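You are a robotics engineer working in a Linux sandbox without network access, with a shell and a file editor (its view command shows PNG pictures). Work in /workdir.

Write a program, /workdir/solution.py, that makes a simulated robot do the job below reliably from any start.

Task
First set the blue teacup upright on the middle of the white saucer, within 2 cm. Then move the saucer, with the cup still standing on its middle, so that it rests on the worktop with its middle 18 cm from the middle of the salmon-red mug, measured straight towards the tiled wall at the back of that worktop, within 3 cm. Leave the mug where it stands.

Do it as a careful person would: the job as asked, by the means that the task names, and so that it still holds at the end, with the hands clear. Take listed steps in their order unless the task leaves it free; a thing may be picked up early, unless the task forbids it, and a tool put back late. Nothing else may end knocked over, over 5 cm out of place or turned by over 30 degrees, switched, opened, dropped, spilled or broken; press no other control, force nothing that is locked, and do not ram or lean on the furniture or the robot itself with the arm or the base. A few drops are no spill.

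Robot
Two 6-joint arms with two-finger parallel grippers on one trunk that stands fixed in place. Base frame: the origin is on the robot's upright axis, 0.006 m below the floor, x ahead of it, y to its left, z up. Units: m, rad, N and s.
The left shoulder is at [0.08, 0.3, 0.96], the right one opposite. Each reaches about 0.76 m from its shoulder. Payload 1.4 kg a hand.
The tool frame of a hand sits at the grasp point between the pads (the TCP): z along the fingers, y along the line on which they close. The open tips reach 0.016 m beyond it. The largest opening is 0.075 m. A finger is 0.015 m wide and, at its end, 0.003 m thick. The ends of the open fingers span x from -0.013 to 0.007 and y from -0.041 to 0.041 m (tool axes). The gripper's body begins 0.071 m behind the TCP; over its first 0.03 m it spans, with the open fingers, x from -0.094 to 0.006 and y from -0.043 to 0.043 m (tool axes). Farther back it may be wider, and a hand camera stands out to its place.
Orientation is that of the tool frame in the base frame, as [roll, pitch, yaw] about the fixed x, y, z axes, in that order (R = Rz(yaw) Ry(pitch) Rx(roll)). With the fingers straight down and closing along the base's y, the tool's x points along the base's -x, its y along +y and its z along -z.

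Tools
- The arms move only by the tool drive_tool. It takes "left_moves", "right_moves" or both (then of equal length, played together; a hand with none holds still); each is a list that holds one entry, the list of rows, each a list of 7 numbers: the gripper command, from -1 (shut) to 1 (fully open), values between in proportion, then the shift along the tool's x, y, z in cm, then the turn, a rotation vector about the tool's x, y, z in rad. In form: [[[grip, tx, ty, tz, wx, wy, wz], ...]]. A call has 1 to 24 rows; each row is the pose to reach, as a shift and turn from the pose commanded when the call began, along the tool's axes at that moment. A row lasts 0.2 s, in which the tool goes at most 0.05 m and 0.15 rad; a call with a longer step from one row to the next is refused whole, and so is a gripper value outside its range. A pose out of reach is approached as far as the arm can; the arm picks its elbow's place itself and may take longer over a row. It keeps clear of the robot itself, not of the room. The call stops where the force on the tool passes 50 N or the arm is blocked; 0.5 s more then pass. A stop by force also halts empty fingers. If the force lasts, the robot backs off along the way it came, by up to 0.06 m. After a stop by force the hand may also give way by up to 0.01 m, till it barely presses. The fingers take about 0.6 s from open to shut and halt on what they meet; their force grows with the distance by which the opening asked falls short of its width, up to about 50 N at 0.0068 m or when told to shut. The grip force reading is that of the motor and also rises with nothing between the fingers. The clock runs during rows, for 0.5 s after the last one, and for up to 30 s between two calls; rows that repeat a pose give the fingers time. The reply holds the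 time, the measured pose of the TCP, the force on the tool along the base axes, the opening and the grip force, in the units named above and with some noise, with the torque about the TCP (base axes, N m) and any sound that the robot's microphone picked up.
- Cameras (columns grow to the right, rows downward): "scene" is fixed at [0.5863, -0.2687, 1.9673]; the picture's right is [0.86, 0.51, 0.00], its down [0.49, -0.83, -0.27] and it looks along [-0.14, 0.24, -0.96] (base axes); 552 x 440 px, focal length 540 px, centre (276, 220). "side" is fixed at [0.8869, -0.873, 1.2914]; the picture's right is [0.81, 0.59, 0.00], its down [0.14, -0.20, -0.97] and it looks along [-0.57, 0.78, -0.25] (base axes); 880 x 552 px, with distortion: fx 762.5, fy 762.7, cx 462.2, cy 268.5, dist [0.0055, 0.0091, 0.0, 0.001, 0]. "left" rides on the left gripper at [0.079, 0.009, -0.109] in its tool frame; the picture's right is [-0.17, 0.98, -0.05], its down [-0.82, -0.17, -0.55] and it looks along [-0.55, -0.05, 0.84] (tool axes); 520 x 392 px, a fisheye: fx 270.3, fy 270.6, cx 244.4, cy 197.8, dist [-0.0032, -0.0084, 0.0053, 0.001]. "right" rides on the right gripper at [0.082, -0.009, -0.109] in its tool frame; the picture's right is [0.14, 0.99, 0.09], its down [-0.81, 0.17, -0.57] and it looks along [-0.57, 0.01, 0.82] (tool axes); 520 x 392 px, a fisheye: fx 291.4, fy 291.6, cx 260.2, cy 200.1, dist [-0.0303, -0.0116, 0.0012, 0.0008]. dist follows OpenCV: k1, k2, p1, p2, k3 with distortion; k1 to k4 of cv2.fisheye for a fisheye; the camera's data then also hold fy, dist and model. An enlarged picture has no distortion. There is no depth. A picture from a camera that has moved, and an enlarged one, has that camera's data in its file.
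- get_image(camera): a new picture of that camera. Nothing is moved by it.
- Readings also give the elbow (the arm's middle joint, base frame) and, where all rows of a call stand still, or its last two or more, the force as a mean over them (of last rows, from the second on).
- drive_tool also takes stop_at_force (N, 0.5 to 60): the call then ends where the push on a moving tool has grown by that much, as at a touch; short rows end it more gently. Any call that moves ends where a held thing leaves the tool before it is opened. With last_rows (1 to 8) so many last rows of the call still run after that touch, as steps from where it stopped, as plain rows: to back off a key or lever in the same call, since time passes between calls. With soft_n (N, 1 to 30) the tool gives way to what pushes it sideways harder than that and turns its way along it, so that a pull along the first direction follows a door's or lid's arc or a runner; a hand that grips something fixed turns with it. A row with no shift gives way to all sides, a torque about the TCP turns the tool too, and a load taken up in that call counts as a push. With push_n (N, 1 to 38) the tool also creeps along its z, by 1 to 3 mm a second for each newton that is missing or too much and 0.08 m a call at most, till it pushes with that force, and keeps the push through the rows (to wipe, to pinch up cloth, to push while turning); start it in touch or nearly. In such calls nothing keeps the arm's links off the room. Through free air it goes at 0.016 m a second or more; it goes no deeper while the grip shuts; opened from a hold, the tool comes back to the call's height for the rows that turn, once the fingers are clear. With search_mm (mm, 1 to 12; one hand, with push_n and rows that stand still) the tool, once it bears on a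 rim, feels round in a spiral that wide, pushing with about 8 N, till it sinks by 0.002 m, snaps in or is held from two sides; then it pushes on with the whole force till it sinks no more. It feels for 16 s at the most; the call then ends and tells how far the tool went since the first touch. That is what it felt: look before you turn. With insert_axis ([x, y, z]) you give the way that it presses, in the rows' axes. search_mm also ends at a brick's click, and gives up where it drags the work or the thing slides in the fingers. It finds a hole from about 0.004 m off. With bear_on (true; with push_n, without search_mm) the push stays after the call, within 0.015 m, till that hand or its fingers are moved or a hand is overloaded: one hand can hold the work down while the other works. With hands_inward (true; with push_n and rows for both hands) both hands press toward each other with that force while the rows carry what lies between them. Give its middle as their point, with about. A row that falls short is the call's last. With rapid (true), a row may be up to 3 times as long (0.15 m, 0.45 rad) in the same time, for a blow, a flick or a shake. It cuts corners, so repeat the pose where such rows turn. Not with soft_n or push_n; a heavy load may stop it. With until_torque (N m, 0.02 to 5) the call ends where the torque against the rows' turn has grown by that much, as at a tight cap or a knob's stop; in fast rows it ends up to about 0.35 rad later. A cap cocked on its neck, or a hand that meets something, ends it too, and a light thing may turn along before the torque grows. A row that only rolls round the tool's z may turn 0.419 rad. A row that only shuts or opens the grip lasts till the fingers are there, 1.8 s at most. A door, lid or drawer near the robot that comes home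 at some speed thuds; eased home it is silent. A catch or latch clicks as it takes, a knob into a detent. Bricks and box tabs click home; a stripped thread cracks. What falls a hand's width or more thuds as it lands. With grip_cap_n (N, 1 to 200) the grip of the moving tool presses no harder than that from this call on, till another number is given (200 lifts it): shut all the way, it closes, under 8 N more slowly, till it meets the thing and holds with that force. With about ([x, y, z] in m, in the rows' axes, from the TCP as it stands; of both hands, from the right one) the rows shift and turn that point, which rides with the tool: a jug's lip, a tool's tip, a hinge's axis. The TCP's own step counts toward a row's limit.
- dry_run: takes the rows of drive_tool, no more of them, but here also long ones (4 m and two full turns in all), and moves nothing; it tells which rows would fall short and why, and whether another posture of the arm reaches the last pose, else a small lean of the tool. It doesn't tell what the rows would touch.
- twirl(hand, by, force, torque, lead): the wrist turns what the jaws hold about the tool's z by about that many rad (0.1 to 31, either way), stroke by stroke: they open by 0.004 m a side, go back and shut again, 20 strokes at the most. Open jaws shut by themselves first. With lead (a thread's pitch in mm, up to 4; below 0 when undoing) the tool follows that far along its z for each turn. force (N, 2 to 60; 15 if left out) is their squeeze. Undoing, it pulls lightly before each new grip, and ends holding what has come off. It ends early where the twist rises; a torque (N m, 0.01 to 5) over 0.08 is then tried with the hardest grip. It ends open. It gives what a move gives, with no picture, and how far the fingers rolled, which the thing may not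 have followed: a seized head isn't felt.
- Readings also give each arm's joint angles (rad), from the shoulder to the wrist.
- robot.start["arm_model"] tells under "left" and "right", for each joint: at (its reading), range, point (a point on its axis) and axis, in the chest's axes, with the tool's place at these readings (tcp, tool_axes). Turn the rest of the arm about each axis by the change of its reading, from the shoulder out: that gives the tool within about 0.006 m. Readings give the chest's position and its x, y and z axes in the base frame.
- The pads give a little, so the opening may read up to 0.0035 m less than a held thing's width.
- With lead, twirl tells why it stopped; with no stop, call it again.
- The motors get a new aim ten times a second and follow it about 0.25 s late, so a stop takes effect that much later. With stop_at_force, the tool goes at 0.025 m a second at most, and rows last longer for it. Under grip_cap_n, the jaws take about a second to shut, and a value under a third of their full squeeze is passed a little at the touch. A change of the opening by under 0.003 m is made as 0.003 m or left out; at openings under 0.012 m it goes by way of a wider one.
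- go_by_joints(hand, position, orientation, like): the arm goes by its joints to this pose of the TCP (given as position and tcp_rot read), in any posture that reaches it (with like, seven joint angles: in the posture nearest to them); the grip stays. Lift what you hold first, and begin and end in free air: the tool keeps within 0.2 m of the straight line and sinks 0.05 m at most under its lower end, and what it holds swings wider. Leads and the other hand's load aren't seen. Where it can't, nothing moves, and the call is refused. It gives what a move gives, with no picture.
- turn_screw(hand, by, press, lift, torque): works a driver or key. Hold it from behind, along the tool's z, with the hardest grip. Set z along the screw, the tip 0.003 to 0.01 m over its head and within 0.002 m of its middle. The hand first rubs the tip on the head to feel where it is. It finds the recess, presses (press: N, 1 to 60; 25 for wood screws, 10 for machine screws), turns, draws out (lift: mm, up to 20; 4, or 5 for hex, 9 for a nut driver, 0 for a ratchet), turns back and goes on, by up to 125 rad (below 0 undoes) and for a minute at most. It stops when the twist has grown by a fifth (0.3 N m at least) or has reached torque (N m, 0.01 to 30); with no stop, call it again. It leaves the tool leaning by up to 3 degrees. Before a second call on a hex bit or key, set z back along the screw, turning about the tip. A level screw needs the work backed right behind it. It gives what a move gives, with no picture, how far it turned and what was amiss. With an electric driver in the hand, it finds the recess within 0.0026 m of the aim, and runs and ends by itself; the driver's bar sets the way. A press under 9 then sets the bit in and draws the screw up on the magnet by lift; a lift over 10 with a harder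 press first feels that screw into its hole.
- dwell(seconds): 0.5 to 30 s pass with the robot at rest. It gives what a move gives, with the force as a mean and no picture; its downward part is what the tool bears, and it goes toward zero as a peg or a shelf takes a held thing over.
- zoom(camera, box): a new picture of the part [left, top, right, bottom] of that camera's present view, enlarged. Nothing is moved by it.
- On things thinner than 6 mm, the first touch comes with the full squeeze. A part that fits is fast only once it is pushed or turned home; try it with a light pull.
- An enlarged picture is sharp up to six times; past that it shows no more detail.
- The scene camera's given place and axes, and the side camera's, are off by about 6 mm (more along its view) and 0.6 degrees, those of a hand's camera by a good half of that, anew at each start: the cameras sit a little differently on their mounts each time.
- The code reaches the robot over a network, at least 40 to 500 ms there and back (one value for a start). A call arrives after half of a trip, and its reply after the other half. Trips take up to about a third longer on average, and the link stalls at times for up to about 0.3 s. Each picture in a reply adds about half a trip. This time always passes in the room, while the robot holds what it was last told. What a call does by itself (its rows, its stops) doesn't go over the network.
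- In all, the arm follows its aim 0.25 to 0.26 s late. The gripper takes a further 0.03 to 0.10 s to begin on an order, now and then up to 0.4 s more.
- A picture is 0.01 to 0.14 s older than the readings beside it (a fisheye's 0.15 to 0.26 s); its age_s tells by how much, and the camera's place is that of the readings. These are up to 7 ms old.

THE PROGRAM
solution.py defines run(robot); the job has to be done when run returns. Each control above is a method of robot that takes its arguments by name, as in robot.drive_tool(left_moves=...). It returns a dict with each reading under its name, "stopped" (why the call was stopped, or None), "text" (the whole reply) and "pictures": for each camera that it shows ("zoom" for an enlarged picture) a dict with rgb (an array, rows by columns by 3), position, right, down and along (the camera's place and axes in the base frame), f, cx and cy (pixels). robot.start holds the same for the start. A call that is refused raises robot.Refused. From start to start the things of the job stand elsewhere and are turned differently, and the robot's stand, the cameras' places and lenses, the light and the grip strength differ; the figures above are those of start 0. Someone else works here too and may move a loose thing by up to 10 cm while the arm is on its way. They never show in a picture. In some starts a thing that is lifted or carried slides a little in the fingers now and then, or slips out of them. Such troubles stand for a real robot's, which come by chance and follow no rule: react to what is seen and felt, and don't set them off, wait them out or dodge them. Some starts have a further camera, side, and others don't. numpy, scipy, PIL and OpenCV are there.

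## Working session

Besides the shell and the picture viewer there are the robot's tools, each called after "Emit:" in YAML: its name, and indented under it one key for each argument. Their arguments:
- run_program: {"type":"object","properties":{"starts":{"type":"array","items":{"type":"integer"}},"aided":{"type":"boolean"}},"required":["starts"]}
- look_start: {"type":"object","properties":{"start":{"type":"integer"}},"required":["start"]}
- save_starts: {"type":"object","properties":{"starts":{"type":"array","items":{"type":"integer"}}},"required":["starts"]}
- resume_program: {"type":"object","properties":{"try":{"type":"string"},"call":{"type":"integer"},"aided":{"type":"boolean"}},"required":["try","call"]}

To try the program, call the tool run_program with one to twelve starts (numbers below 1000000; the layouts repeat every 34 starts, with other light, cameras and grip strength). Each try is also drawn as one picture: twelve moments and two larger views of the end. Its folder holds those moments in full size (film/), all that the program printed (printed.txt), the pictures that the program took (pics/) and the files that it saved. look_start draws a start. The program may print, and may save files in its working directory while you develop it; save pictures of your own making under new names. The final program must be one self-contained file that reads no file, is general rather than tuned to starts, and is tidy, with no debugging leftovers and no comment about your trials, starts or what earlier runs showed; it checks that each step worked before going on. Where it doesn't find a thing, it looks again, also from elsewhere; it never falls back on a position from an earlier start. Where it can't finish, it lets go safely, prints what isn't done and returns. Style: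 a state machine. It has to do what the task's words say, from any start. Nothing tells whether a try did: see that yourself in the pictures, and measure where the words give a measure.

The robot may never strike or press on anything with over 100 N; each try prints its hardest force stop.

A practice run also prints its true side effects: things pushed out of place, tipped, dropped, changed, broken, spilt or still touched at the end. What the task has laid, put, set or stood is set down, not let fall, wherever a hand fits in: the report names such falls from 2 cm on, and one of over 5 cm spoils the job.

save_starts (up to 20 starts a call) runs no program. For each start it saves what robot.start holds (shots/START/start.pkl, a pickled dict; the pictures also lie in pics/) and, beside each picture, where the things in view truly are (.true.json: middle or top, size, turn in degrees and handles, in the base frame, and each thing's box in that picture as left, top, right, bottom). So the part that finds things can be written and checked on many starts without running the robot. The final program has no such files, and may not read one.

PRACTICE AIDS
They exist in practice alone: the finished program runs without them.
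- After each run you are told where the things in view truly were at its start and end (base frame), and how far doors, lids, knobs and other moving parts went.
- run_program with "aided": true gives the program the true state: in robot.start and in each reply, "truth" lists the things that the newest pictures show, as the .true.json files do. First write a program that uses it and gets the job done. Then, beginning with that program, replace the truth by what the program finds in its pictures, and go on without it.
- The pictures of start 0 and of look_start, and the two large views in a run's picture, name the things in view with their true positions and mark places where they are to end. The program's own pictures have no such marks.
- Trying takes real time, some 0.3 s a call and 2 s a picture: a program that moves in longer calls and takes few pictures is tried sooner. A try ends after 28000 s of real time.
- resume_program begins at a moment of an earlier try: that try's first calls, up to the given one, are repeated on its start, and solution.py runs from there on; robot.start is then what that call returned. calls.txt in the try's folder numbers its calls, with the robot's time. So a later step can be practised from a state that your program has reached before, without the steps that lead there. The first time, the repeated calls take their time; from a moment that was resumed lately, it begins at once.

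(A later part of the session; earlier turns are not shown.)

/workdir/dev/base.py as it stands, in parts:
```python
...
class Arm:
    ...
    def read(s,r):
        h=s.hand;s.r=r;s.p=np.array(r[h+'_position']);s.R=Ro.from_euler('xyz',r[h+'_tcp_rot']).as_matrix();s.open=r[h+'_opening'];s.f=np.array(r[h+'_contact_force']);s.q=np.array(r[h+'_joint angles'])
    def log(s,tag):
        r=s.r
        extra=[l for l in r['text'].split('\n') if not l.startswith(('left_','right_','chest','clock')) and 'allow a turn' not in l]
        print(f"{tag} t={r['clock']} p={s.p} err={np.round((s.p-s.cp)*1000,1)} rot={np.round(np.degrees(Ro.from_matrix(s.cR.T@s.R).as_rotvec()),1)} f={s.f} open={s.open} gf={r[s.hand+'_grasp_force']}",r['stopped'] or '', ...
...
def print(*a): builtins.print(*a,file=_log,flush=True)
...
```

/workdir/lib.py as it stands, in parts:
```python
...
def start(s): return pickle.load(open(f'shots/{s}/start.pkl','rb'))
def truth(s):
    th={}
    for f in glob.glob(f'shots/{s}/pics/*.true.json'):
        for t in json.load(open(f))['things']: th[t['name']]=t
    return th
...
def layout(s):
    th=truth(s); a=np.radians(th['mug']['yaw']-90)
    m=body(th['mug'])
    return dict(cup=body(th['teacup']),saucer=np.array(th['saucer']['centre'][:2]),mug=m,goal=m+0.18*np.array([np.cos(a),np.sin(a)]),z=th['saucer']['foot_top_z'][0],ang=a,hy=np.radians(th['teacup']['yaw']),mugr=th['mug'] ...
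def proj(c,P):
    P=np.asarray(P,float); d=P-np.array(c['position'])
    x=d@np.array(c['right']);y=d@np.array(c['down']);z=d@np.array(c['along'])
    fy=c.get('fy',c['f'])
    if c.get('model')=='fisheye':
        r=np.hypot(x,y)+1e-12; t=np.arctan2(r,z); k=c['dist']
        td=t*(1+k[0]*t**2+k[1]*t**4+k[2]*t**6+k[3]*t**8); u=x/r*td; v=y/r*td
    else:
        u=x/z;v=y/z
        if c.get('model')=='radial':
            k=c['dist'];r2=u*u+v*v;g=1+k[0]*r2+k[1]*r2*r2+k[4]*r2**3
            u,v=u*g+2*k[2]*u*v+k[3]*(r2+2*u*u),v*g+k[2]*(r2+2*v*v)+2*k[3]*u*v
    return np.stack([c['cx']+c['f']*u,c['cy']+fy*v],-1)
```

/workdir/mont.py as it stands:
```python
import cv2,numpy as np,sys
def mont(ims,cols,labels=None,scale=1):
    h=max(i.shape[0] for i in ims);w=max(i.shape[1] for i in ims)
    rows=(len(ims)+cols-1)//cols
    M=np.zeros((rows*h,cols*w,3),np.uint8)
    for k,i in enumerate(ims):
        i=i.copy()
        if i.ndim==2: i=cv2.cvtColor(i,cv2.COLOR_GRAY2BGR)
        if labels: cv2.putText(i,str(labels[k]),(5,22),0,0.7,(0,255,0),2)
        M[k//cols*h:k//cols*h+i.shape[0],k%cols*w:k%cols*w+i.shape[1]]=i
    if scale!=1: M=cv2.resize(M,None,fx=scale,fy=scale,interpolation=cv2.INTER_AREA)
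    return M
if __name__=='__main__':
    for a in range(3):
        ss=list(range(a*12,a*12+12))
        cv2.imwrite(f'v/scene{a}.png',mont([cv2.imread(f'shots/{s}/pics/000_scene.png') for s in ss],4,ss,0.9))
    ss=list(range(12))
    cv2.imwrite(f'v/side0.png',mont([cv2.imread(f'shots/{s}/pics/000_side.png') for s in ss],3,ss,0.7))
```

View /workdir/v/a.png

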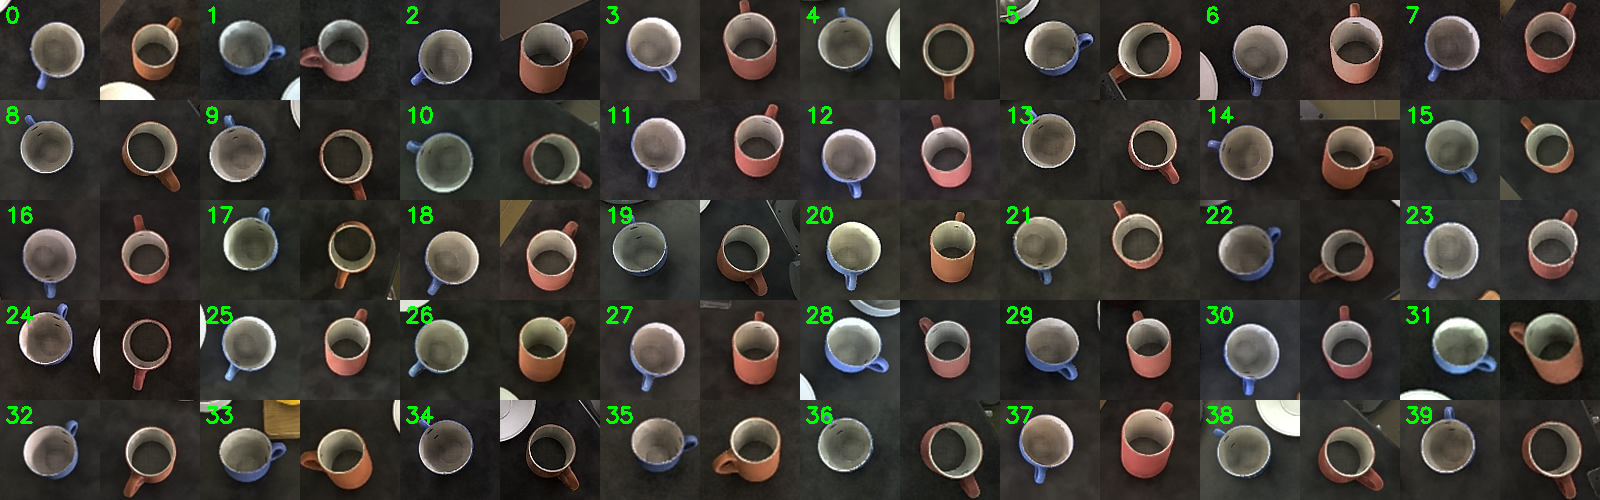

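```bash
mkdir -p /workdir/src && cd /workdir && cat > src/a_vision.py <<'E'
"""Set the teacup on the saucer, then slide the saucer to its place behind the mug."""
from dataclasses import dataclass, field, replace

import cv2
import numpy as np
from scipy import ndimage, sparse
from scipy.sparse.csgraph import dijkstra
from scipy.spatial.transform import Rotation

# ---------------------------------------------------------------- geometry

UP = np.array([0.0, 0.0, 1.0])


def length(v):
    return np.linalg.norm(v, axis=-1)


def unit(v):
    return v / (length(v)[..., None] + 1e-12)


def flat(v):
    return v * [1, 1, 0]


def heading(angle):
    angle = np.asarray(angle, float)
    return np.stack([np.cos(angle), np.sin(angle), 0 * angle], -1)


def bearing(v):
    return np.arctan2(v[..., 1], v[..., 0])


def around(count):
    return heading(np.arange(count) * 2 * np.pi / count)


def turn(vector):
    return Rotation.from_rotvec(vector).as_matrix()


def turn_between(a, b):
    normal = np.cross(a, b)
    return turn(unit(normal) * np.arctan2(length(normal), a @ b))


def grid(centre, halves, step):
    ticks = [np.arange(-round(h / step), round(h / step) + 1) * step for h in halves]
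    return centre + np.stack(np.meshgrid(*ticks, indexing='ij'), -1).reshape(-1, 3)


# ---------------------------------------------------------------- seeing the crockery

RIM = {'saucer': (0.0745, 0.0185), 'cup': (0.0415, 0.062), 'mug': (0.038, 0.095)}  # radius, height
WALL = {'cup': np.array([[0.0235, 0.007], [0.0305, 0.0145], [0.0365, 0.0235],
                         [0.0403, 0.034], [0.0418, 0.045], [0.0428, 0.060]]),
        'mug': np.array([[0.039, 0.01], [0.039, 0.09]])}
RIM_LAYER = {'saucer': 'light', 'cup': 'not blue', 'mug': 'not red'}
GLAZE = {'cup': 'blue', 'mug': 'red'}


@dataclass
class Thing:
    """A piece of crockery: the middle of its foot, its axis, and how much of its outline was seen."""
    kind: str
    foot: np.ndarray
    axis: np.ndarray = field(default_factory=UP.copy)
    scale: float = 1.0
    match: float = 0.0

    @property
    def lean(self):
        return turn_between(UP, self.axis)

    @property
    def tilt(self):
        return np.arccos(min(1.0, self.axis[2]))

    @property
    def mouth(self):
        return self.foot + self.scale * RIM[self.kind][1] * self.axis

    def place(self, points):
        return self.foot + self.scale * points @ self.lean.T


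class View:
    """A picture with its camera model and its colour layers, all on a log scale."""

    def __init__(self, picture):
        self.camera = picture
        self.eye = np.array(picture['position'], float)
        self.axes = np.array([picture[k] for k in ('right', 'down', 'along')], float)
        rgb = cv2.GaussianBlur(picture['rgb'].astype(np.float32), (0, 0), 0.7)
        r, g, b = np.log(rgb + 14).transpose(2, 0, 1)
        self.layers = {'light': g, 'not blue': 1.7 * r - b, 'not red': 1.5 * g - 0.7 * r,
                       'blue': b - r - np.median(b - r), 'red': r - g - np.median(r - g)}
        self.size = np.array(r.shape[::-1])

    def project(self, points):
        x, y, z = np.moveaxis((points - self.eye) @ self.axes.T, -1, 0)
        c = self.camera
        if c.get('model') == 'fisheye':
            r = np.hypot(x, y) + 1e-9
            angle = np.arctan2(r, z)
            k = angle * np.polyval([*c['dist'][::-1], 1], np.minimum(angle, 1.3) ** 2) / r
        else:
            k = 1 / np.maximum(z, 1e-6)
        return np.stack([c['cx'] + c['f'] * x * k, c['cy'] + c.get('fy', c['f']) * y * k], -1) - 0.5

    def pixels_per_metre(self, point):
        return self.camera['f'] / length(point - self.eye)

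    def shows(self, pixels):
        return ((pixels >= 0) & (pixels <= self.size - 1)).all(-1)

    def sample(self, layer, pixels):
        where = [pixels[..., 1], pixels[..., 0]]
        return ndimage.map_coordinates(self.layers[layer], where, order=1, mode='nearest')


def outline(thing, eye):
    """The edges seen from eye, in the thing's own axes: (points, tangents, outward normals, layer)."""
    radius, height = RIM[thing.kind]
    out = around(72)
    edges = [(out * radius + UP * height, np.cross(UP, out), out, RIM_LAYER[thing.kind])]
    if thing.kind in WALL:
        wall, eye = WALL[thing.kind], (eye - thing.foot) @ thing.lean
        z = np.linspace(wall[0, 1] + 0.002, wall[-1, 1] - 0.002, 16)
        r = np.interp(z, wall[:, 1], wall[:, 0])
        slope = np.gradient(r, z)
        cosine = (r + (eye[2] - z) * slope) / (length(flat(eye)) + 1e-9)
        seen = np.abs(cosine) < 0.95
        half = np.arccos(cosine[seen])
        z, r, slope = (np.tile(v[seen], 2)[:, None] for v in (z, r, slope))
        out = heading(bearing(eye) + np.r_[half, -half])
        points, normal = out * r + UP * z, unit(out - UP * slope)
        edges.append((points, unit(np.cross(normal, points - eye)), normal, GLAZE[thing.kind]))
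    return edges


def contrast(view, thing, feet, gap, parts=2):
    """How well the thing's outline would stand out at each of these places, up to 1."""
    steps = []
    for points, _, out, layer in outline(thing, view.eye)[:parts]:
        inner, outer = (view.sample(layer, view.project(
            feet[:, None] + thing.place(points + s * out)[::2] - thing.foot)) for s in (-gap, gap))
        steps.append(np.clip(inner - outer, -0.2, 0.4) / 0.4)
    return np.concatenate(steps, 1).mean(1)


def fit(view, guess, rise=0.05, lean=0.1, growth=1e-5):
    """Pull a guess onto the edges near it; rise, lean and growth say how far it may be wrong."""
    def posed(v):
        return Thing(guess.kind, guess.foot + v[:3], guess.lean @ turn([v[3], v[4], 0])[:, 2], guess.scale + v[5])

    def miss(v):
        return ((view.project(posed(v).place(points)) - edge) * normal).sum(1)

    v = np.zeros(6)
    prior = 1 / np.square([0.05, 0.05, rise, lean, lean, growth])
    density = view.pixels_per_metre(guess.foot)
    blur = max(0.6, 0.0005 * density)
    for share in (1, 0.7, 0.5, 0.35):
        points, edge, normal, good = edges_near(view, posed(v), max(2.0, 0.006 * share * density) + 1)
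        for width in (4, 3, 2, 1.5, 1, 1):
            error = miss(v)
            slopes = np.stack([(miss(v + d) - error) / 1e-5 for d in np.eye(6) * 1e-5], 1)
            weight = good / (1 + (error / (blur * width * (0.6 + share))) ** 2) ** 2 / (2 * blur) ** 2
            v = v - np.linalg.solve(slopes.T @ (slopes * weight[:, None]) + np.diag(prior),
                                    slopes.T @ (weight * error) + prior * v)
    return replace(posed(v), match=float((good & (np.abs(miss(v)) < 1.5 * blur)).mean()))


def edges_near(view, thing, reach):
    """For each outline point, the strongest edge within reach pixels across the outline."""
    steps = np.linspace(-reach, reach, 41)
    found = []
    for points, along, out, layer in outline(thing, view.eye):
        pixels, ahead, outside = (view.project(thing.place(points + 1e-4 * d)) for d in (0, along, out))
        normal = unit(ahead - pixels)[:, ::-1] * [1, -1]
        normal *= np.sign(((outside - pixels) * normal).sum(1))[:, None]
        inner, outer = (view.sample(layer, pixels[:, None] + (steps[:, None] + s) * normal[:, None])
                        for s in (-1.2, 1.2))
        best = (inner - outer).argmax(1)
        good = ((inner - outer).max(1) > 0.08) & (best > 0) & (best < len(steps) - 1) & view.shows(pixels)
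        found.append((points, pixels + steps[best, None] * normal, normal, good))
    return [np.concatenate(column) for column in zip(*found)]


def glaze(view, thing, layer):
    """The strongest colour just outside the rim, and its direction: that of the handle."""
    radius, height = RIM[thing.kind]
    out = around(60)
    spokes = out[:, None] * (radius + np.array([0.008, 0.013, 0.018, 0.023]))[:, None] + UP * height * 0.83
    strength = view.sample(layer, view.project(thing.place(spokes))).mean(1)
    return strength.max(), thing.lean @ out[strength.argmax()]


def likeness(view, thing):
    """How well the colours in and around a rim suit its kind, up to 1."""
    if thing.kind == 'saucer':
        dish = view.project(thing.place(np.concatenate([around(24) * r + UP * 0.012 for r in (0.055, 0.066)])))
        bright = view.sample('light', dish) - np.percentile(view.layers['light'], 25)
        tinted = np.hypot(view.sample('blue', dish), view.sample('red', dish))
        return np.mean((bright > 0.6) & (tinted < 0.45))
    own, other = (glaze(view, thing, layer)[0] for layer in ('blue', 'red')[::1 if thing.kind == 'cup' else -1])
    return np.clip(own / 0.3, 0, 1) - 0.5 * np.clip((other - 0.15) / 0.3, 0, 1)


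def search(view, guesses, halves):
    """The most convincing thing within halves of any of the guesses, or None."""
    found = []
    for guess in guesses:
        feet = grid(guess.foot, halves, 0.004)
        if guess.kind in GLAZE:
            box = int(0.16 * view.pixels_per_metre(guess.foot))
            layer = view.layers[GLAZE[guess.kind]] > 0.2
        else:
            box = int(0.1 * view.pixels_per_metre(guess.foot))
            layer = view.layers['light'] > np.percentile(view.layers['light'], 25) + 0.6
        pixels = view.project(feet + guess.mouth - guess.foot)
        feet = feet[ndimage.map_coordinates(ndimage.maximum_filter(layer, box), pixels.T[::-1], order=0)]
        if not len(feet):
            continue
        score = contrast(view, guess, feet, 0.003, parts=1)
        for _ in range(4):
            thing = replace(guess, foot=feet[score.argmax()])
            found.append((score.max() + 0.5 * likeness(view, thing), thing))
            score[length(feet - thing.foot) < 0.03] = -1
    return sorted(found, key=lambda pair: -pair[0])
E
cat > t5.py <<'E'
from lib import *
import time,sys
exec(open('src/a_vision.py').read())
np.set_printoptions(precision=2,suppress=True,linewidth=200)
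for s in range(40):
    L=layout(s); v=View(start(s)['pictures']['scene']); t0=time.time(); z=0.91; out=[]
    for k in ('saucer','cup','mug'):
        g=[Thing(k,np.array([0.6,0,z]),scale=sc) for sc in ((0.95,1.05) if k=='mug' else (1,))]
        F=search(v,g,(0.3,0.55,0))
        sc,t=F[0]; other=[a for a,b in F if length(b.foot-t.foot)>0.03][0]
        f=fit(v,t,rise=0.05 if k=='saucer' else 0.001,lean=0.001,growth=0.05 if k=='mug' else 1e-5)
        e=(f.foot-np.r_[L[k],L['z']])*1000
        if k=='saucer': z=f.foot[2]; e0=e
        else: e=e-e0
        out.append(f"{k} {sc:.2f}/{other:.2f} l{likeness(v,f):.1f} m{f.match:.2f} {e.round().astype(int)}")
        if k=='cup': out.append(f"h{np.degrees(bearing(glaze(v,f,'blue')[1])-L['hy']):.0f}")
        if k=='mug': out.append(f"r{f.scale*0.039/L['mugr']:.2f}")
    print(s,*out,f'{time.time()-t0:.1f}s')
E
python t5.py
```

```text
0 saucer 1.50/0.61 l1.0 m1.00 [12  1 13] cup 1.50/1.12 l1.0 m0.49 [-4  1  0] h2 mug 1.34/0.86 l1.0 m0.79 [-3 -4  0] r1.04 0.5s
1 saucer 1.33/0.63 l0.9 m0.88 [-10  18  33] cup 1.46/1.12 l1.0 m0.51 [-3 -2  0] h-14 mug 1.36/0.82 l1.0 m0.71 [ 0 -5  0] r1.03 0.4s
2 saucer 1.50/0.68 l1.0 m1.00 [ 10 -13   9] cup 1.50/1.07 l1.0 m0.41 [1 2 0] h0 mug 1.28/0.97 l1.0 m0.83 [ 3 -5  0] r1.03 0.4s
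3 saucer 1.50/0.45 l1.0 m1.00 [ 4  4 18] cup 1.48/0.99 l1.0 m0.40 [-6 -2  0] h-7 mug 1.32/0.97 l1.0 m0.86 [-1 -6  0] r1.02 0.3s
4 saucer 1.50/0.33 l1.0 m1.00 [ 3  5 29] cup 1.49/0.82 l1.0 m0.55 [-4  1  0] h-3 mug 1.50/0.75 l1.0 m1.00 [ 1 -5  0] r1.01 0.3s
5 saucer 1.50/0.89 l1.0 m1.00 [-8  1 16] cup 1.49/1.07 l1.0 m0.55 [-5 -1  0] h-7 mug 1.28/0.96 l1.0 m0.76 [ 2 -3  0] r1.03 0.4s
6 saucer 1.29/0.67 l1.0 m1.00 [  7 -12  34] cup 1.43/1.12 l1.0 m0.45 [-5 -3  0] h-5 mug 1.00/0.66 l1.0 m0.71 [ 1 -3  0] r1.02 0.3s
7 saucer 1.50/0.87 l1.0 m1.00 [-4  6 32] cup 1.50/1.09 l1.0 m0.50 [-4 -6  0] h1 mug 1.35/0.49 l1.0 m0.74 [ 2 -4  0] r1.02 0.3s
8 saucer 1.50/0.70 l1.0 m1.00 [2 1 7] cup 1.50/0.68 l1.0 m0.53 [-3 -1  0] h-1 mug 1.44/0.76 l1.0 m0.75 [ 1 -3  0] r1.02 0.3s
9 saucer 1.38/0.64 l1.0 m1.00 [15  8 38] cup 1.42/0.62 l1.0 m0.52 [-4  3  0] h0 mug 1.50/0.93 l1.0 m0.69 [-1 -2  0] r1.02 0.3s
10 saucer 1.46/0.51 l1.0 m1.00 [16 11 36] cup 1.43/0.69 l1.0 m0.51 [-8 -1  0] h3 mug 1.49/0.86 l1.0 m0.78 [ 2 -5  0] r1.04 0.3s
11 saucer 1.50/0.67 l1.0 m1.00 [10 10 12] cup 1.50/1.16 l1.0 m0.48 [-6 -2  0] h4 mug 1.43/0.57 l1.0 m0.83 [ 1 -4  0] r1.03 0.3s
12 saucer 1.50/0.72 l1.0 m1.00 [-10 -10  13] cup 1.49/1.13 l1.0 m0.45 [-7 -2  0] h-3 mug 1.37/1.01 l1.0 m0.80 [ 1 -5  0] r1.03 0.4s
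13 saucer 1.50/0.81 l1.0 m1.00 [-9 -3 15] cup 1.50/0.44 l1.0 m0.54 [ 0 -3  0] h-2 mug 1.47/0.74 l1.0 m0.68 [5 0 0] r1.02 0.3s
14 saucer 1.50/0.63 l1.0 m1.00 [13  0  4] cup 1.50/1.11 l1.0 m0.44 [-4 -1  0] h-2 mug 1.50/0.96 l1.0 m0.73 [ 2 -5  0] r1.02 0.3s
15 saucer 1.50/0.76 l1.0 m1.00 [-1  3 22] cup 1.50/0.78 l1.0 m0.48 [-4 -6  0] h-1 mug 1.43/0.78 l1.0 m0.81 [ 2 -6  0] r1.04 0.3s
16 saucer 1.50/0.98 l1.0 m1.00 [ -6 -11  19] cup 1.48/1.11 l1.0 m0.45 [-5  0  0] h4 mug 1.37/0.69 l1.0 m0.72 [-1 -5  0] r1.03 0.3s
17 saucer 1.50/0.88 l1.0 m1.00 [-2 -4 17] cup 1.42/1.15 l1.0 m0.52 [-8 -1  0] h-6 mug 1.31/0.74 l1.0 m0.80 [ 1 -7  0] r1.06 0.3s
18 saucer 1.50/0.66 l1.0 m1.00 [ 10 -13   1] cup 1.43/1.10 l1.0 m0.51 [-6 -3  0] h0 mug 1.45/0.76 l1.0 m0.77 [ 0 -3  0] r1.02 0.3s
19 saucer 1.50/0.41 l1.0 m1.00 [15  1  5] cup 1.35/0.65 l1.0 m0.56 [-3  1  0] h1 mug 1.50/0.69 l1.0 m0.79 [0 0 0] r1.02 0.3s
20 saucer 1.50/0.69 l1.0 m1.00 [ 2 -1 11] cup 1.49/1.13 l1.0 m0.48 [ 0 -7  0] h-8 mug 1.25/1.05 l1.0 m0.91 [ 2 -5  0] r1.04 0.4s
21 saucer 1.50/0.97 l1.0 m1.00 [-15  21  15] cup 1.50/1.14 l1.0 m0.49 [-4 -6  0] h-0 mug 1.35/0.81 l1.0 m0.72 [ 4 -6  0] r1.05 0.4s
22 saucer 1.50/0.86 l1.0 m1.00 [-10  12  19] cup 1.47/1.11 l1.0 m0.52 [-7  0  0] h-10 mug 1.31/0.89 l1.0 m0.74 [ 0 -5  0] r1.03 0.4s
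23 saucer 1.50/0.61 l1.0 m1.00 [ 2  1 19] cup 1.50/1.12 l1.0 m0.59 [-5  0  0] h-2 mug 1.47/0.71 l1.0 m0.81 [ 4 -3  0] r1.03 0.3s
24 saucer 1.50/0.81 l1.0 m1.00 [ 4 -8 25] cup 1.50/0.97 l1.0 m0.57 [-5  0  0] h-4 mug 1.47/0.89 l1.0 m0.69 [ 0 -3  0] r1.02 0.4s
25 saucer 1.50/0.64 l1.0 m1.00 [-6  5 15] cup 1.49/1.16 l1.0 m0.49 [-4 -2  0] h3 mug 1.40/1.02 l1.0 m0.78 [ 0 -7  0] r1.03 0.3s
26 saucer 1.50/0.68 l1.0 m1.00 [ -7 -12  22] cup 1.50/1.11 l1.0 m0.50 [-2 -2  0] h2 mug 1.41/0.87 l1.0 m0.75 [ 2 -4  0] r1.03 0.4s
27 saucer 1.49/0.73 l1.0 m1.00 [ 9 -5 22] cup 1.50/1.12 l1.0 m0.40 [-6 -6  0] h0 mug 1.28/0.88 l1.0 m0.80 [ 1 -9  0] r1.04 0.4s
28 saucer 1.50/1.15 l1.0 m1.00 [-7 -1 31] cup 1.50/1.12 l1.0 m0.43 [-4  2  0] h-8 mug 1.41/0.90 l1.0 m0.83 [ 0 -4  0] r1.04 0.4s
29 saucer 1.46/0.50 l1.0 m1.00 [-2  1 21] cup 1.48/1.14 l1.0 m0.46 [-5 -6  0] h-11 mug 1.35/1.17 l1.0 m0.88 [ 0 -5  0] r1.05 0.4s
30 saucer 1.50/0.64 l1.0 m1.00 [-3 -2 31] cup 1.50/1.15 l1.0 m0.48 [-5 -2  0] h-1 mug 1.50/0.89 l1.0 m0.82 [ 3 -6  0] r1.03 0.3s
31 saucer 1.43/1.13 l1.0 m1.00 [ -9 -11  46] cup 1.40/1.12 l1.0 m0.49 [-6  1  0] h-9 mug 1.07/0.93 l1.0 m0.77 [ -3 -11   0] r1.03 0.4s
32 saucer 1.50/0.37 l1.0 m0.99 [-8 11  7] cup 1.47/0.91 l1.0 m0.50 [-3 -4  0] h-10 mug 1.39/0.95 l1.0 m0.66 [ 0 -3  0] r1.03 0.4s
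33 saucer 1.50/0.61 l1.0 m1.00 [-22   5  21] cup 1.41/1.12 l1.0 m0.55 [-5  1  0] h-8 mug 1.33/0.83 l1.0 m0.88 [ 0 -3  0] r1.03 0.4s
34 saucer 1.50/0.46 l1.0 m1.00 [ 4  2 21] cup 1.49/0.53 l1.0 m0.55 [-3  0  0] h2 mug 1.39/0.75 l1.0 m0.75 [1 0 0] r1.03 0.3s
35 saucer 1.28/0.65 l0.9 m0.83 [-17  -1  38] cup 1.47/1.14 l1.0 m0.54 [-6 -2  0] h-8 mug 1.47/0.86 l1.0 m0.76 [-1 -2  0] r1.03 0.5s
36 saucer 1.50/0.36 l1.0 m1.00 [ 0  0 27] cup 1.50/0.66 l1.0 m0.50 [-3  2  0] h0 mug 1.31/0.81 l1.0 m0.72 [ 4 -3  0] r1.02 0.3s
37 saucer 1.50/0.56 l1.0 m1.00 [-11   8   8] cup 1.50/1.10 l1.0 m0.45 [-3 -6  0] h-7 mug 1.32/1.06 l1.0 m0.87 [ 2 -6  0] r1.03 0.3s
38 saucer 1.50/0.47 l1.0 m1.00 [12  4  9] cup 1.41/0.65 l1.0 m0.55 [-4  1  0] h3 mug 1.50/0.83 l1.0 m0.77 [ 2 -5  0] r1.01 0.3s
39 saucer 1.50/0.74 l1.0 m1.00 [ 0  3 22] cup 1.49/0.30 l1.0 m0.53 [-6  0  0] h-1 mug 1.37/0.82 l1.0 m0.70 [ 3 -5  0] r1.03 0.4s
```

```bash
cd /workdir && cat > t6.py <<'E'
from lib import *
import time,sys
exec(open('src/a_vision.py').read())
np.set_printoptions(precision=2,suppress=True,linewidth=200)
def front_edge(view, things):
    """The worktop's front edge: the direction from it to the wall, and a point on it."""
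    middle=np.mean([t for t in things],0)
    best=[]
    for angle in np.radians(np.arange(-25,25.1,0.5)):
        back=heading(angle); along=np.cross(UP,back)
        near=min((t-middle)@back for t in things)
        depth=near-np.arange(0.03,0.3,0.003)
        px=view.project(middle+depth[:,None,None]*back+np.arange(-0.5,0.5,0.008)[:,None]*along)
        seen=view.shows(px); seen=seen[3:]&seen[:-3]
        col=np.stack([w*view.sample(l,px) for l,w in (('light',1),('blue',3),('red',3))],-1)
        step=np.minimum(length(col[3:]-col[:-3]),0.6)
        sc=(step*seen).sum(1)/np.maximum(seen.sum(1),50)
        best.append((sc.max(),angle,middle+(depth[sc.argmax()]-0.0045)*back))
    return best
for s in range(40):
    L=layout(s); v=View(start(s)['pictures']['scene']); t0=time.time()
    B=front_edge(v,[np.r_[L[k],L['z']] for k in ('saucer','mug','cup')])
    sc,a,p=max(B,key=lambda b:b[0]); o=max(b[0] for b in B if abs(b[1]-a)>0.05)
    w=truth(s).get('deep worktop'); e=(p-np.array(w['top']))@heading(L['ang']) if w else 0
    print(s,f'{sc:.2f}/{o:.2f} err {np.degrees(a-L["ang"]):.1f} edge {e:.3f} x{p[0]:.3f} {time.time()-t0:.1f}s',end=' | ' if s%2==0 else '\n')
E
python t6.py
```

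```text
0 0.58/0.50 err 1.0 edge -0.526 x0.361 0.2s | 1 0.48/0.34 err 0.0 edge -0.544 x0.348 0.2s
2 0.56/0.46 err 0.5 edge -0.525 x0.337 0.2s | 3 0.47/0.36 err -0.5 edge -0.531 x0.380 0.2s
4 0.48/0.37 err 0.5 edge -0.536 x0.395 0.2s | 5 0.60/0.48 err -1.0 edge -0.544 x0.307 0.2s
6 0.52/0.43 err -0.5 edge -0.532 x0.329 0.2s | 7 0.54/0.36 err 0.5 edge -0.545 x0.298 0.2s
8 0.46/0.29 err 0.0 edge -0.688 x0.214 0.2s | 9 0.52/0.39 err 1.5 edge -0.525 x0.311 0.2s
10 0.45/0.41 err 0.0 edge -0.519 x0.336 0.1s | 11 0.51/0.50 err 0.0 edge -0.526 x0.336 0.2s
12 0.56/0.54 err 3.0 edge -0.703 x0.165 0.2s | 13 0.54/0.34 err -1.5 edge -0.545 x0.291 0.2s
14 0.51/0.47 err 0.0 edge -0.518 x0.372 0.1s | 15 0.55/0.48 err 0.0 edge -0.537 x0.354 0.2s
16 0.58/0.50 err 0.5 edge -0.546 x0.323 0.2s | 17 0.55/0.41 err 0.0 edge -0.537 x0.315 0.2s
18 0.50/0.47 err -0.5 edge -0.522 x0.351 0.2s | 19 0.46/0.35 err -2.5 edge -0.672 x0.239 0.2s
20 0.50/0.35 err -1.0 edge -0.533 x0.350 0.2s | 21 0.54/0.48 err -0.5 edge -0.550 x0.321 0.2s
22 0.52/0.44 err 0.5 edge -0.547 x0.324 0.1s | 23 0.47/0.41 err -1.0 edge -0.533 x0.326 0.1s
24 0.59/0.44 err -0.5 edge -0.531 x0.349 0.2s | 25 0.51/0.48 err -2.5 edge -0.670 x0.179 0.2s
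26 0.58/0.32 err 0.0 edge -0.544 x0.308 0.2s | 27 0.44/0.28 err 0.0 edge -0.646 x0.190 0.2s
28 0.52/0.41 err 1.0 edge -0.538 x0.324 0.2s | 29 0.51/0.30 err -0.5 edge -0.537 x0.351 0.2s
30 0.55/0.45 err -0.5 edge -0.544 x0.322 0.2s | 31 0.53/0.36 err 1.0 edge -0.535 x0.330 0.2s
32 0.46/0.35 err -1.0 edge -0.544 x0.354 0.2s | 33 0.58/0.36 err -0.5 edge -0.557 x0.306 0.1s
34 0.58/0.47 err 0.0 edge -0.540 x0.348 0.2s | 35 0.46/0.33 err 0.5 edge -0.549 x0.343 0.2s
36 0.46/0.42 err -0.5 edge -0.540 x0.322 0.1s | 37 0.47/0.32 err 1.0 edge -0.708 x0.204 0.2s
38 0.49/0.45 err -0.5 edge -0.527 x0.403 0.2s | 39 0.46/0.34 err 0.0 edge 0.000 x0.310 0.2s
```

```bash
cd /workdir && cat > t6.py <<'E'
from lib import *
import time,sys
exec(open('src/a_vision.py').read())
np.set_printoptions(precision=2,suppress=True,linewidth=200)
def front_edge(view, things):
    """The worktop's front edge: the direction from it to the wall, and a point on it."""
    middle=min(things,key=lambda t:t[0])*[1,0,1]
    best=[]
    depth=-np.arange(0.03,0.2,0.0015)
    for angle in np.radians(np.arange(-20,20.1,0.25)):
        back=heading(angle); along=np.cross(UP,back)
        P=middle+depth[:,None,None]*back+np.arange(-0.5,0.5,0.008)[:,None]*along
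        px=view.project(P)
        seen=view.shows(px)&(P[...,0]>0.24); seen=seen[2:]&seen[:-2]
        col=np.stack([w*view.sample(l,px) for l,w in (('light',1),('blue',3),('red',3))],-1)
        step=ndimage.uniform_filter1d(col[2:]-col[:-2],7,axis=1)
        sc=(np.sqrt(length(step))*seen).mean(1)
        sc=sc-ndimage.uniform_filter1d(sc,15)
        best.append((sc.max(),angle,middle+depth[sc.argmax()+1]*back))
    return best
for s in range(40):
    L=layout(s); v=View(start(s)['pictures']['scene']); t0=time.time()
    B=front_edge(v,[np.r_[L[k],L['z']] for k in ('saucer','mug','cup')])
    sc,a,p=max(B,key=lambda b:b[0]); o=max(b[0] for b in B if abs(b[1]-a)>0.05)
    w=truth(s).get('deep worktop'); e=(p-np.array(w['top']))@heading(L['ang']) if w else 0
    print(s,f'{sc:.2f}/{o:.2f} err {np.degrees(a-L["ang"]):.1f} edge {e:.3f} x{p[0]:.3f} {time.time()-t0:.1f}s',end=' | ' if s%2==0 else '\n')
E
python t6.py
```

```text
0 0.22/0.06 err 1.5 edge -0.523 x0.374 0.3s | 1 0.19/0.07 err 0.0 edge -0.543 x0.352 0.3s
2 0.29/0.06 err 0.8 edge -0.524 x0.339 0.3s | 3 0.19/0.06 err -0.8 edge -0.535 x0.377 0.3s
4 0.18/0.06 err -0.3 edge -0.536 x0.396 0.3s | 5 0.35/0.07 err -0.5 edge -0.543 x0.308 0.3s
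6 0.20/0.05 err -0.3 edge -0.531 x0.333 0.3s | 7 0.24/0.07 err 0.8 edge -0.545 x0.300 0.3s
8 0.23/0.06 err -0.2 edge -0.534 x0.368 0.3s | 9 0.20/0.07 err 1.0 edge -0.522 x0.314 0.3s
10 0.20/0.06 err 0.0 edge -0.520 x0.338 0.3s | 11 0.22/0.05 err -0.3 edge -0.522 x0.343 0.3s
12 0.22/0.06 err 0.5 edge -0.547 x0.326 0.3s | 13 0.27/0.06 err -1.5 edge -0.539 x0.297 0.3s
14 0.26/0.24 err -5.0 edge -0.632 x0.257 0.3s | 15 0.27/0.05 err 0.0 edge -0.534 x0.364 0.3s
16 0.22/0.05 err 0.5 edge -0.544 x0.327 0.3s | 17 0.20/0.05 err -0.2 edge -0.537 x0.315 0.3s
18 0.23/0.07 err 0.3 edge -0.520 x0.352 0.3s | 19 0.20/0.06 err -0.5 edge -0.521 x0.389 0.3s
20 0.20/0.06 err -1.5 edge -0.537 x0.340 0.3s | 21 0.20/0.05 err -0.5 edge -0.550 x0.321 0.3s
22 0.21/0.07 err 0.3 edge -0.546 x0.330 0.3s | 23 0.20/0.06 err -0.3 edge -0.531 x0.337 0.3s
24 0.25/0.06 err -0.5 edge -0.528 x0.351 0.3s | 25 0.22/0.06 err 1.5 edge -0.541 x0.308 0.3s
26 0.05/0.05 err 9.2 edge -0.507 x0.338 0.3s | 27 0.16/0.05 err 0.0 edge -0.529 x0.307 0.3s
28 0.28/0.08 err 0.5 edge -0.541 x0.325 0.4s | 29 0.24/0.06 err -0.7 edge -0.538 x0.342 0.4s
30 0.22/0.04 err 0.0 edge -0.542 x0.326 0.4s | 31 0.22/0.06 err 0.5 edge -0.539 x0.328 0.3s
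32 0.17/0.07 err -0.5 edge -0.539 x0.361 0.4s | 33 0.27/0.04 err 0.0 edge -0.554 x0.309 0.4s
34 0.27/0.06 err 0.0 edge -0.532 x0.365 0.4s | 35 0.16/0.07 err 0.2 edge -0.547 x0.347 0.4s
36 0.18/0.08 err 0.0 edge -0.536 x0.328 0.4s | 37 0.19/0.05 err -0.5 edge -0.548 x0.363 0.3s
38 0.25/0.05 err -0.5 edge -0.525 x0.407 0.3s | 39 0.21/0.05 err -0.2 edge 0.000 x0.317 0.3s
```

```bash
cd /workdir && cat > t7.py <<'E'
from lib import *
import time,sys
exec(open('src/a_vision.py').read())
def front_edge(view, thing):
    angles=np.radians(np.arange(-20,20.1,0.25))
    xs=np.arange(0.24,thing[0]-0.03,0.0015)
    scores=[]
    for angle in angles:
        px=view.project(xs[:,None,None]*heading(0)+np.arange(-0.5,0.5,0.008)[:,None]*heading(angle+np.pi/2)+thing[2]*UP)
        seen=view.shows(px)
        col=np.stack([w*view.sample(l,px) for l,w in (('light',1),('blue',3),('red',3))],-1)
        step=ndimage.uniform_filter1d(col[2:]-col[:-2],7,axis=1)
        sc=(np.sqrt(length(step))*seen[2:]*seen[:-2]).mean(1)
        scores.append(sc-ndimage.uniform_filter1d(sc,15))
    scores=np.array(scores)
    a,i=np.unravel_index((scores*np.exp(6*xs[1:-1])).argmax(),scores.shape)
    return heading(angles[a]),xs[i+1]*heading(0),scores[a,i]
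CELL=0.004
def clutter(view,z,back,edge):
    X,Y=np.meshgrid(np.arange(0.2,1.0,CELL),np.arange(-0.6,0.6,CELL),indexing='ij'); P=np.stack([X,Y,X*0+z],-1)
    px=view.project(P); top=view.shows(px)&((P-edge)@back>0.012)
    col=np.stack([w*view.sample(l,px) for l,w in (('light',1),('blue',2),('red',3))],-1)
    bare=top&(length(col-np.median(col[top],0))<0.35)
    for k in range(6):
        w=ndimage.gaussian_filter(bare*1.0,10)[...,None]
        ground=(ndimage.gaussian_filter(col*bare[...,None],(10,10,0))+0.01*np.median(col[top],0))/(w+0.01)
        odd=ndimage.gaussian_filter(np.minimum(length(col-ground),0.5),1.2)
        bare=top&~ndimage.binary_dilation(odd>0.23,iterations=1)
    m=top&(odd>0.23)
    m=ndimage.binary_opening(ndimage.binary_fill_holes(ndimage.binary_closing(m,iterations=3)),iterations=2)
    return m,px
ims=[];ss=[int(a) for a in sys.argv[1:]]
for s in ss:
    L=layout(s); c=start(s)['pictures']['scene']; v=View(c)
    back,edge,q=front_edge(v,np.r_[min(L['mug'],L['saucer'],key=lambda p:p[0]),L['z']])
    print(s,round(np.degrees(bearing(back)-L['ang']),1),round(q,2),end=' | ')
    m,px=clutter(v,L['z'],back,edge); px=px.astype(np.float32)
    im=cv2.remap(c['rgb'][:,:,::-1],px[...,0],px[...,1],cv2.INTER_LINEAR); im=(255*(im/255.)**0.6).astype(np.uint8)
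    im[m&~ndimage.binary_erosion(m)]=(0,255,0)
    ims.append(np.ascontiguousarray(im[::-1,::-1]))
cv2.imwrite('v/a.png',mont(ims,6,ss))
E
python t7.py $(seq 0 39)
```

```text
0 1.8 0.22 | 1 -0.2 0.19 | 2 0.5 0.3 | 3 -0.8 0.19 | 4 -0.2 0.19 | 5 -0.5 0.35 | 6 -0.2 0.21 | 7 0.8 0.24 | 8 -0.2 0.23 | 9 1.0 0.2 | 10 0.0 0.2 | 11 -0.2 0.22 | 12 0.5 0.22 | 13 -1.2 0.25 | 14 -0.2 0.24 | 15 0.0 0.27 | 16 0.5 0.22 | 17 -0.2 0.21 | 18 0.3 0.23 | 19 -0.5 0.19 | 20 -1.5 0.2 | 21 -0.5 0.2 | 22 0.0 0.21 | 23 -0.3 0.19 | 24 -0.5 0.24 | 25 1.5 0.22 | 26 0.0 0.27 | 27 0.0 0.16 | 28 0.5 0.27 | 29 -0.5 0.23 | 30 -0.2 0.22 | 31 0.5 0.22 | 32 -0.5 0.16 | 33 0.0 0.27 | 34 0.0 0.28 | 35 0.2 0.16 | 36 0.0 0.18 | 37 -0.8 0.19 | 38 -0.5 0.24 | 39 -0.2 0.21 | 
```

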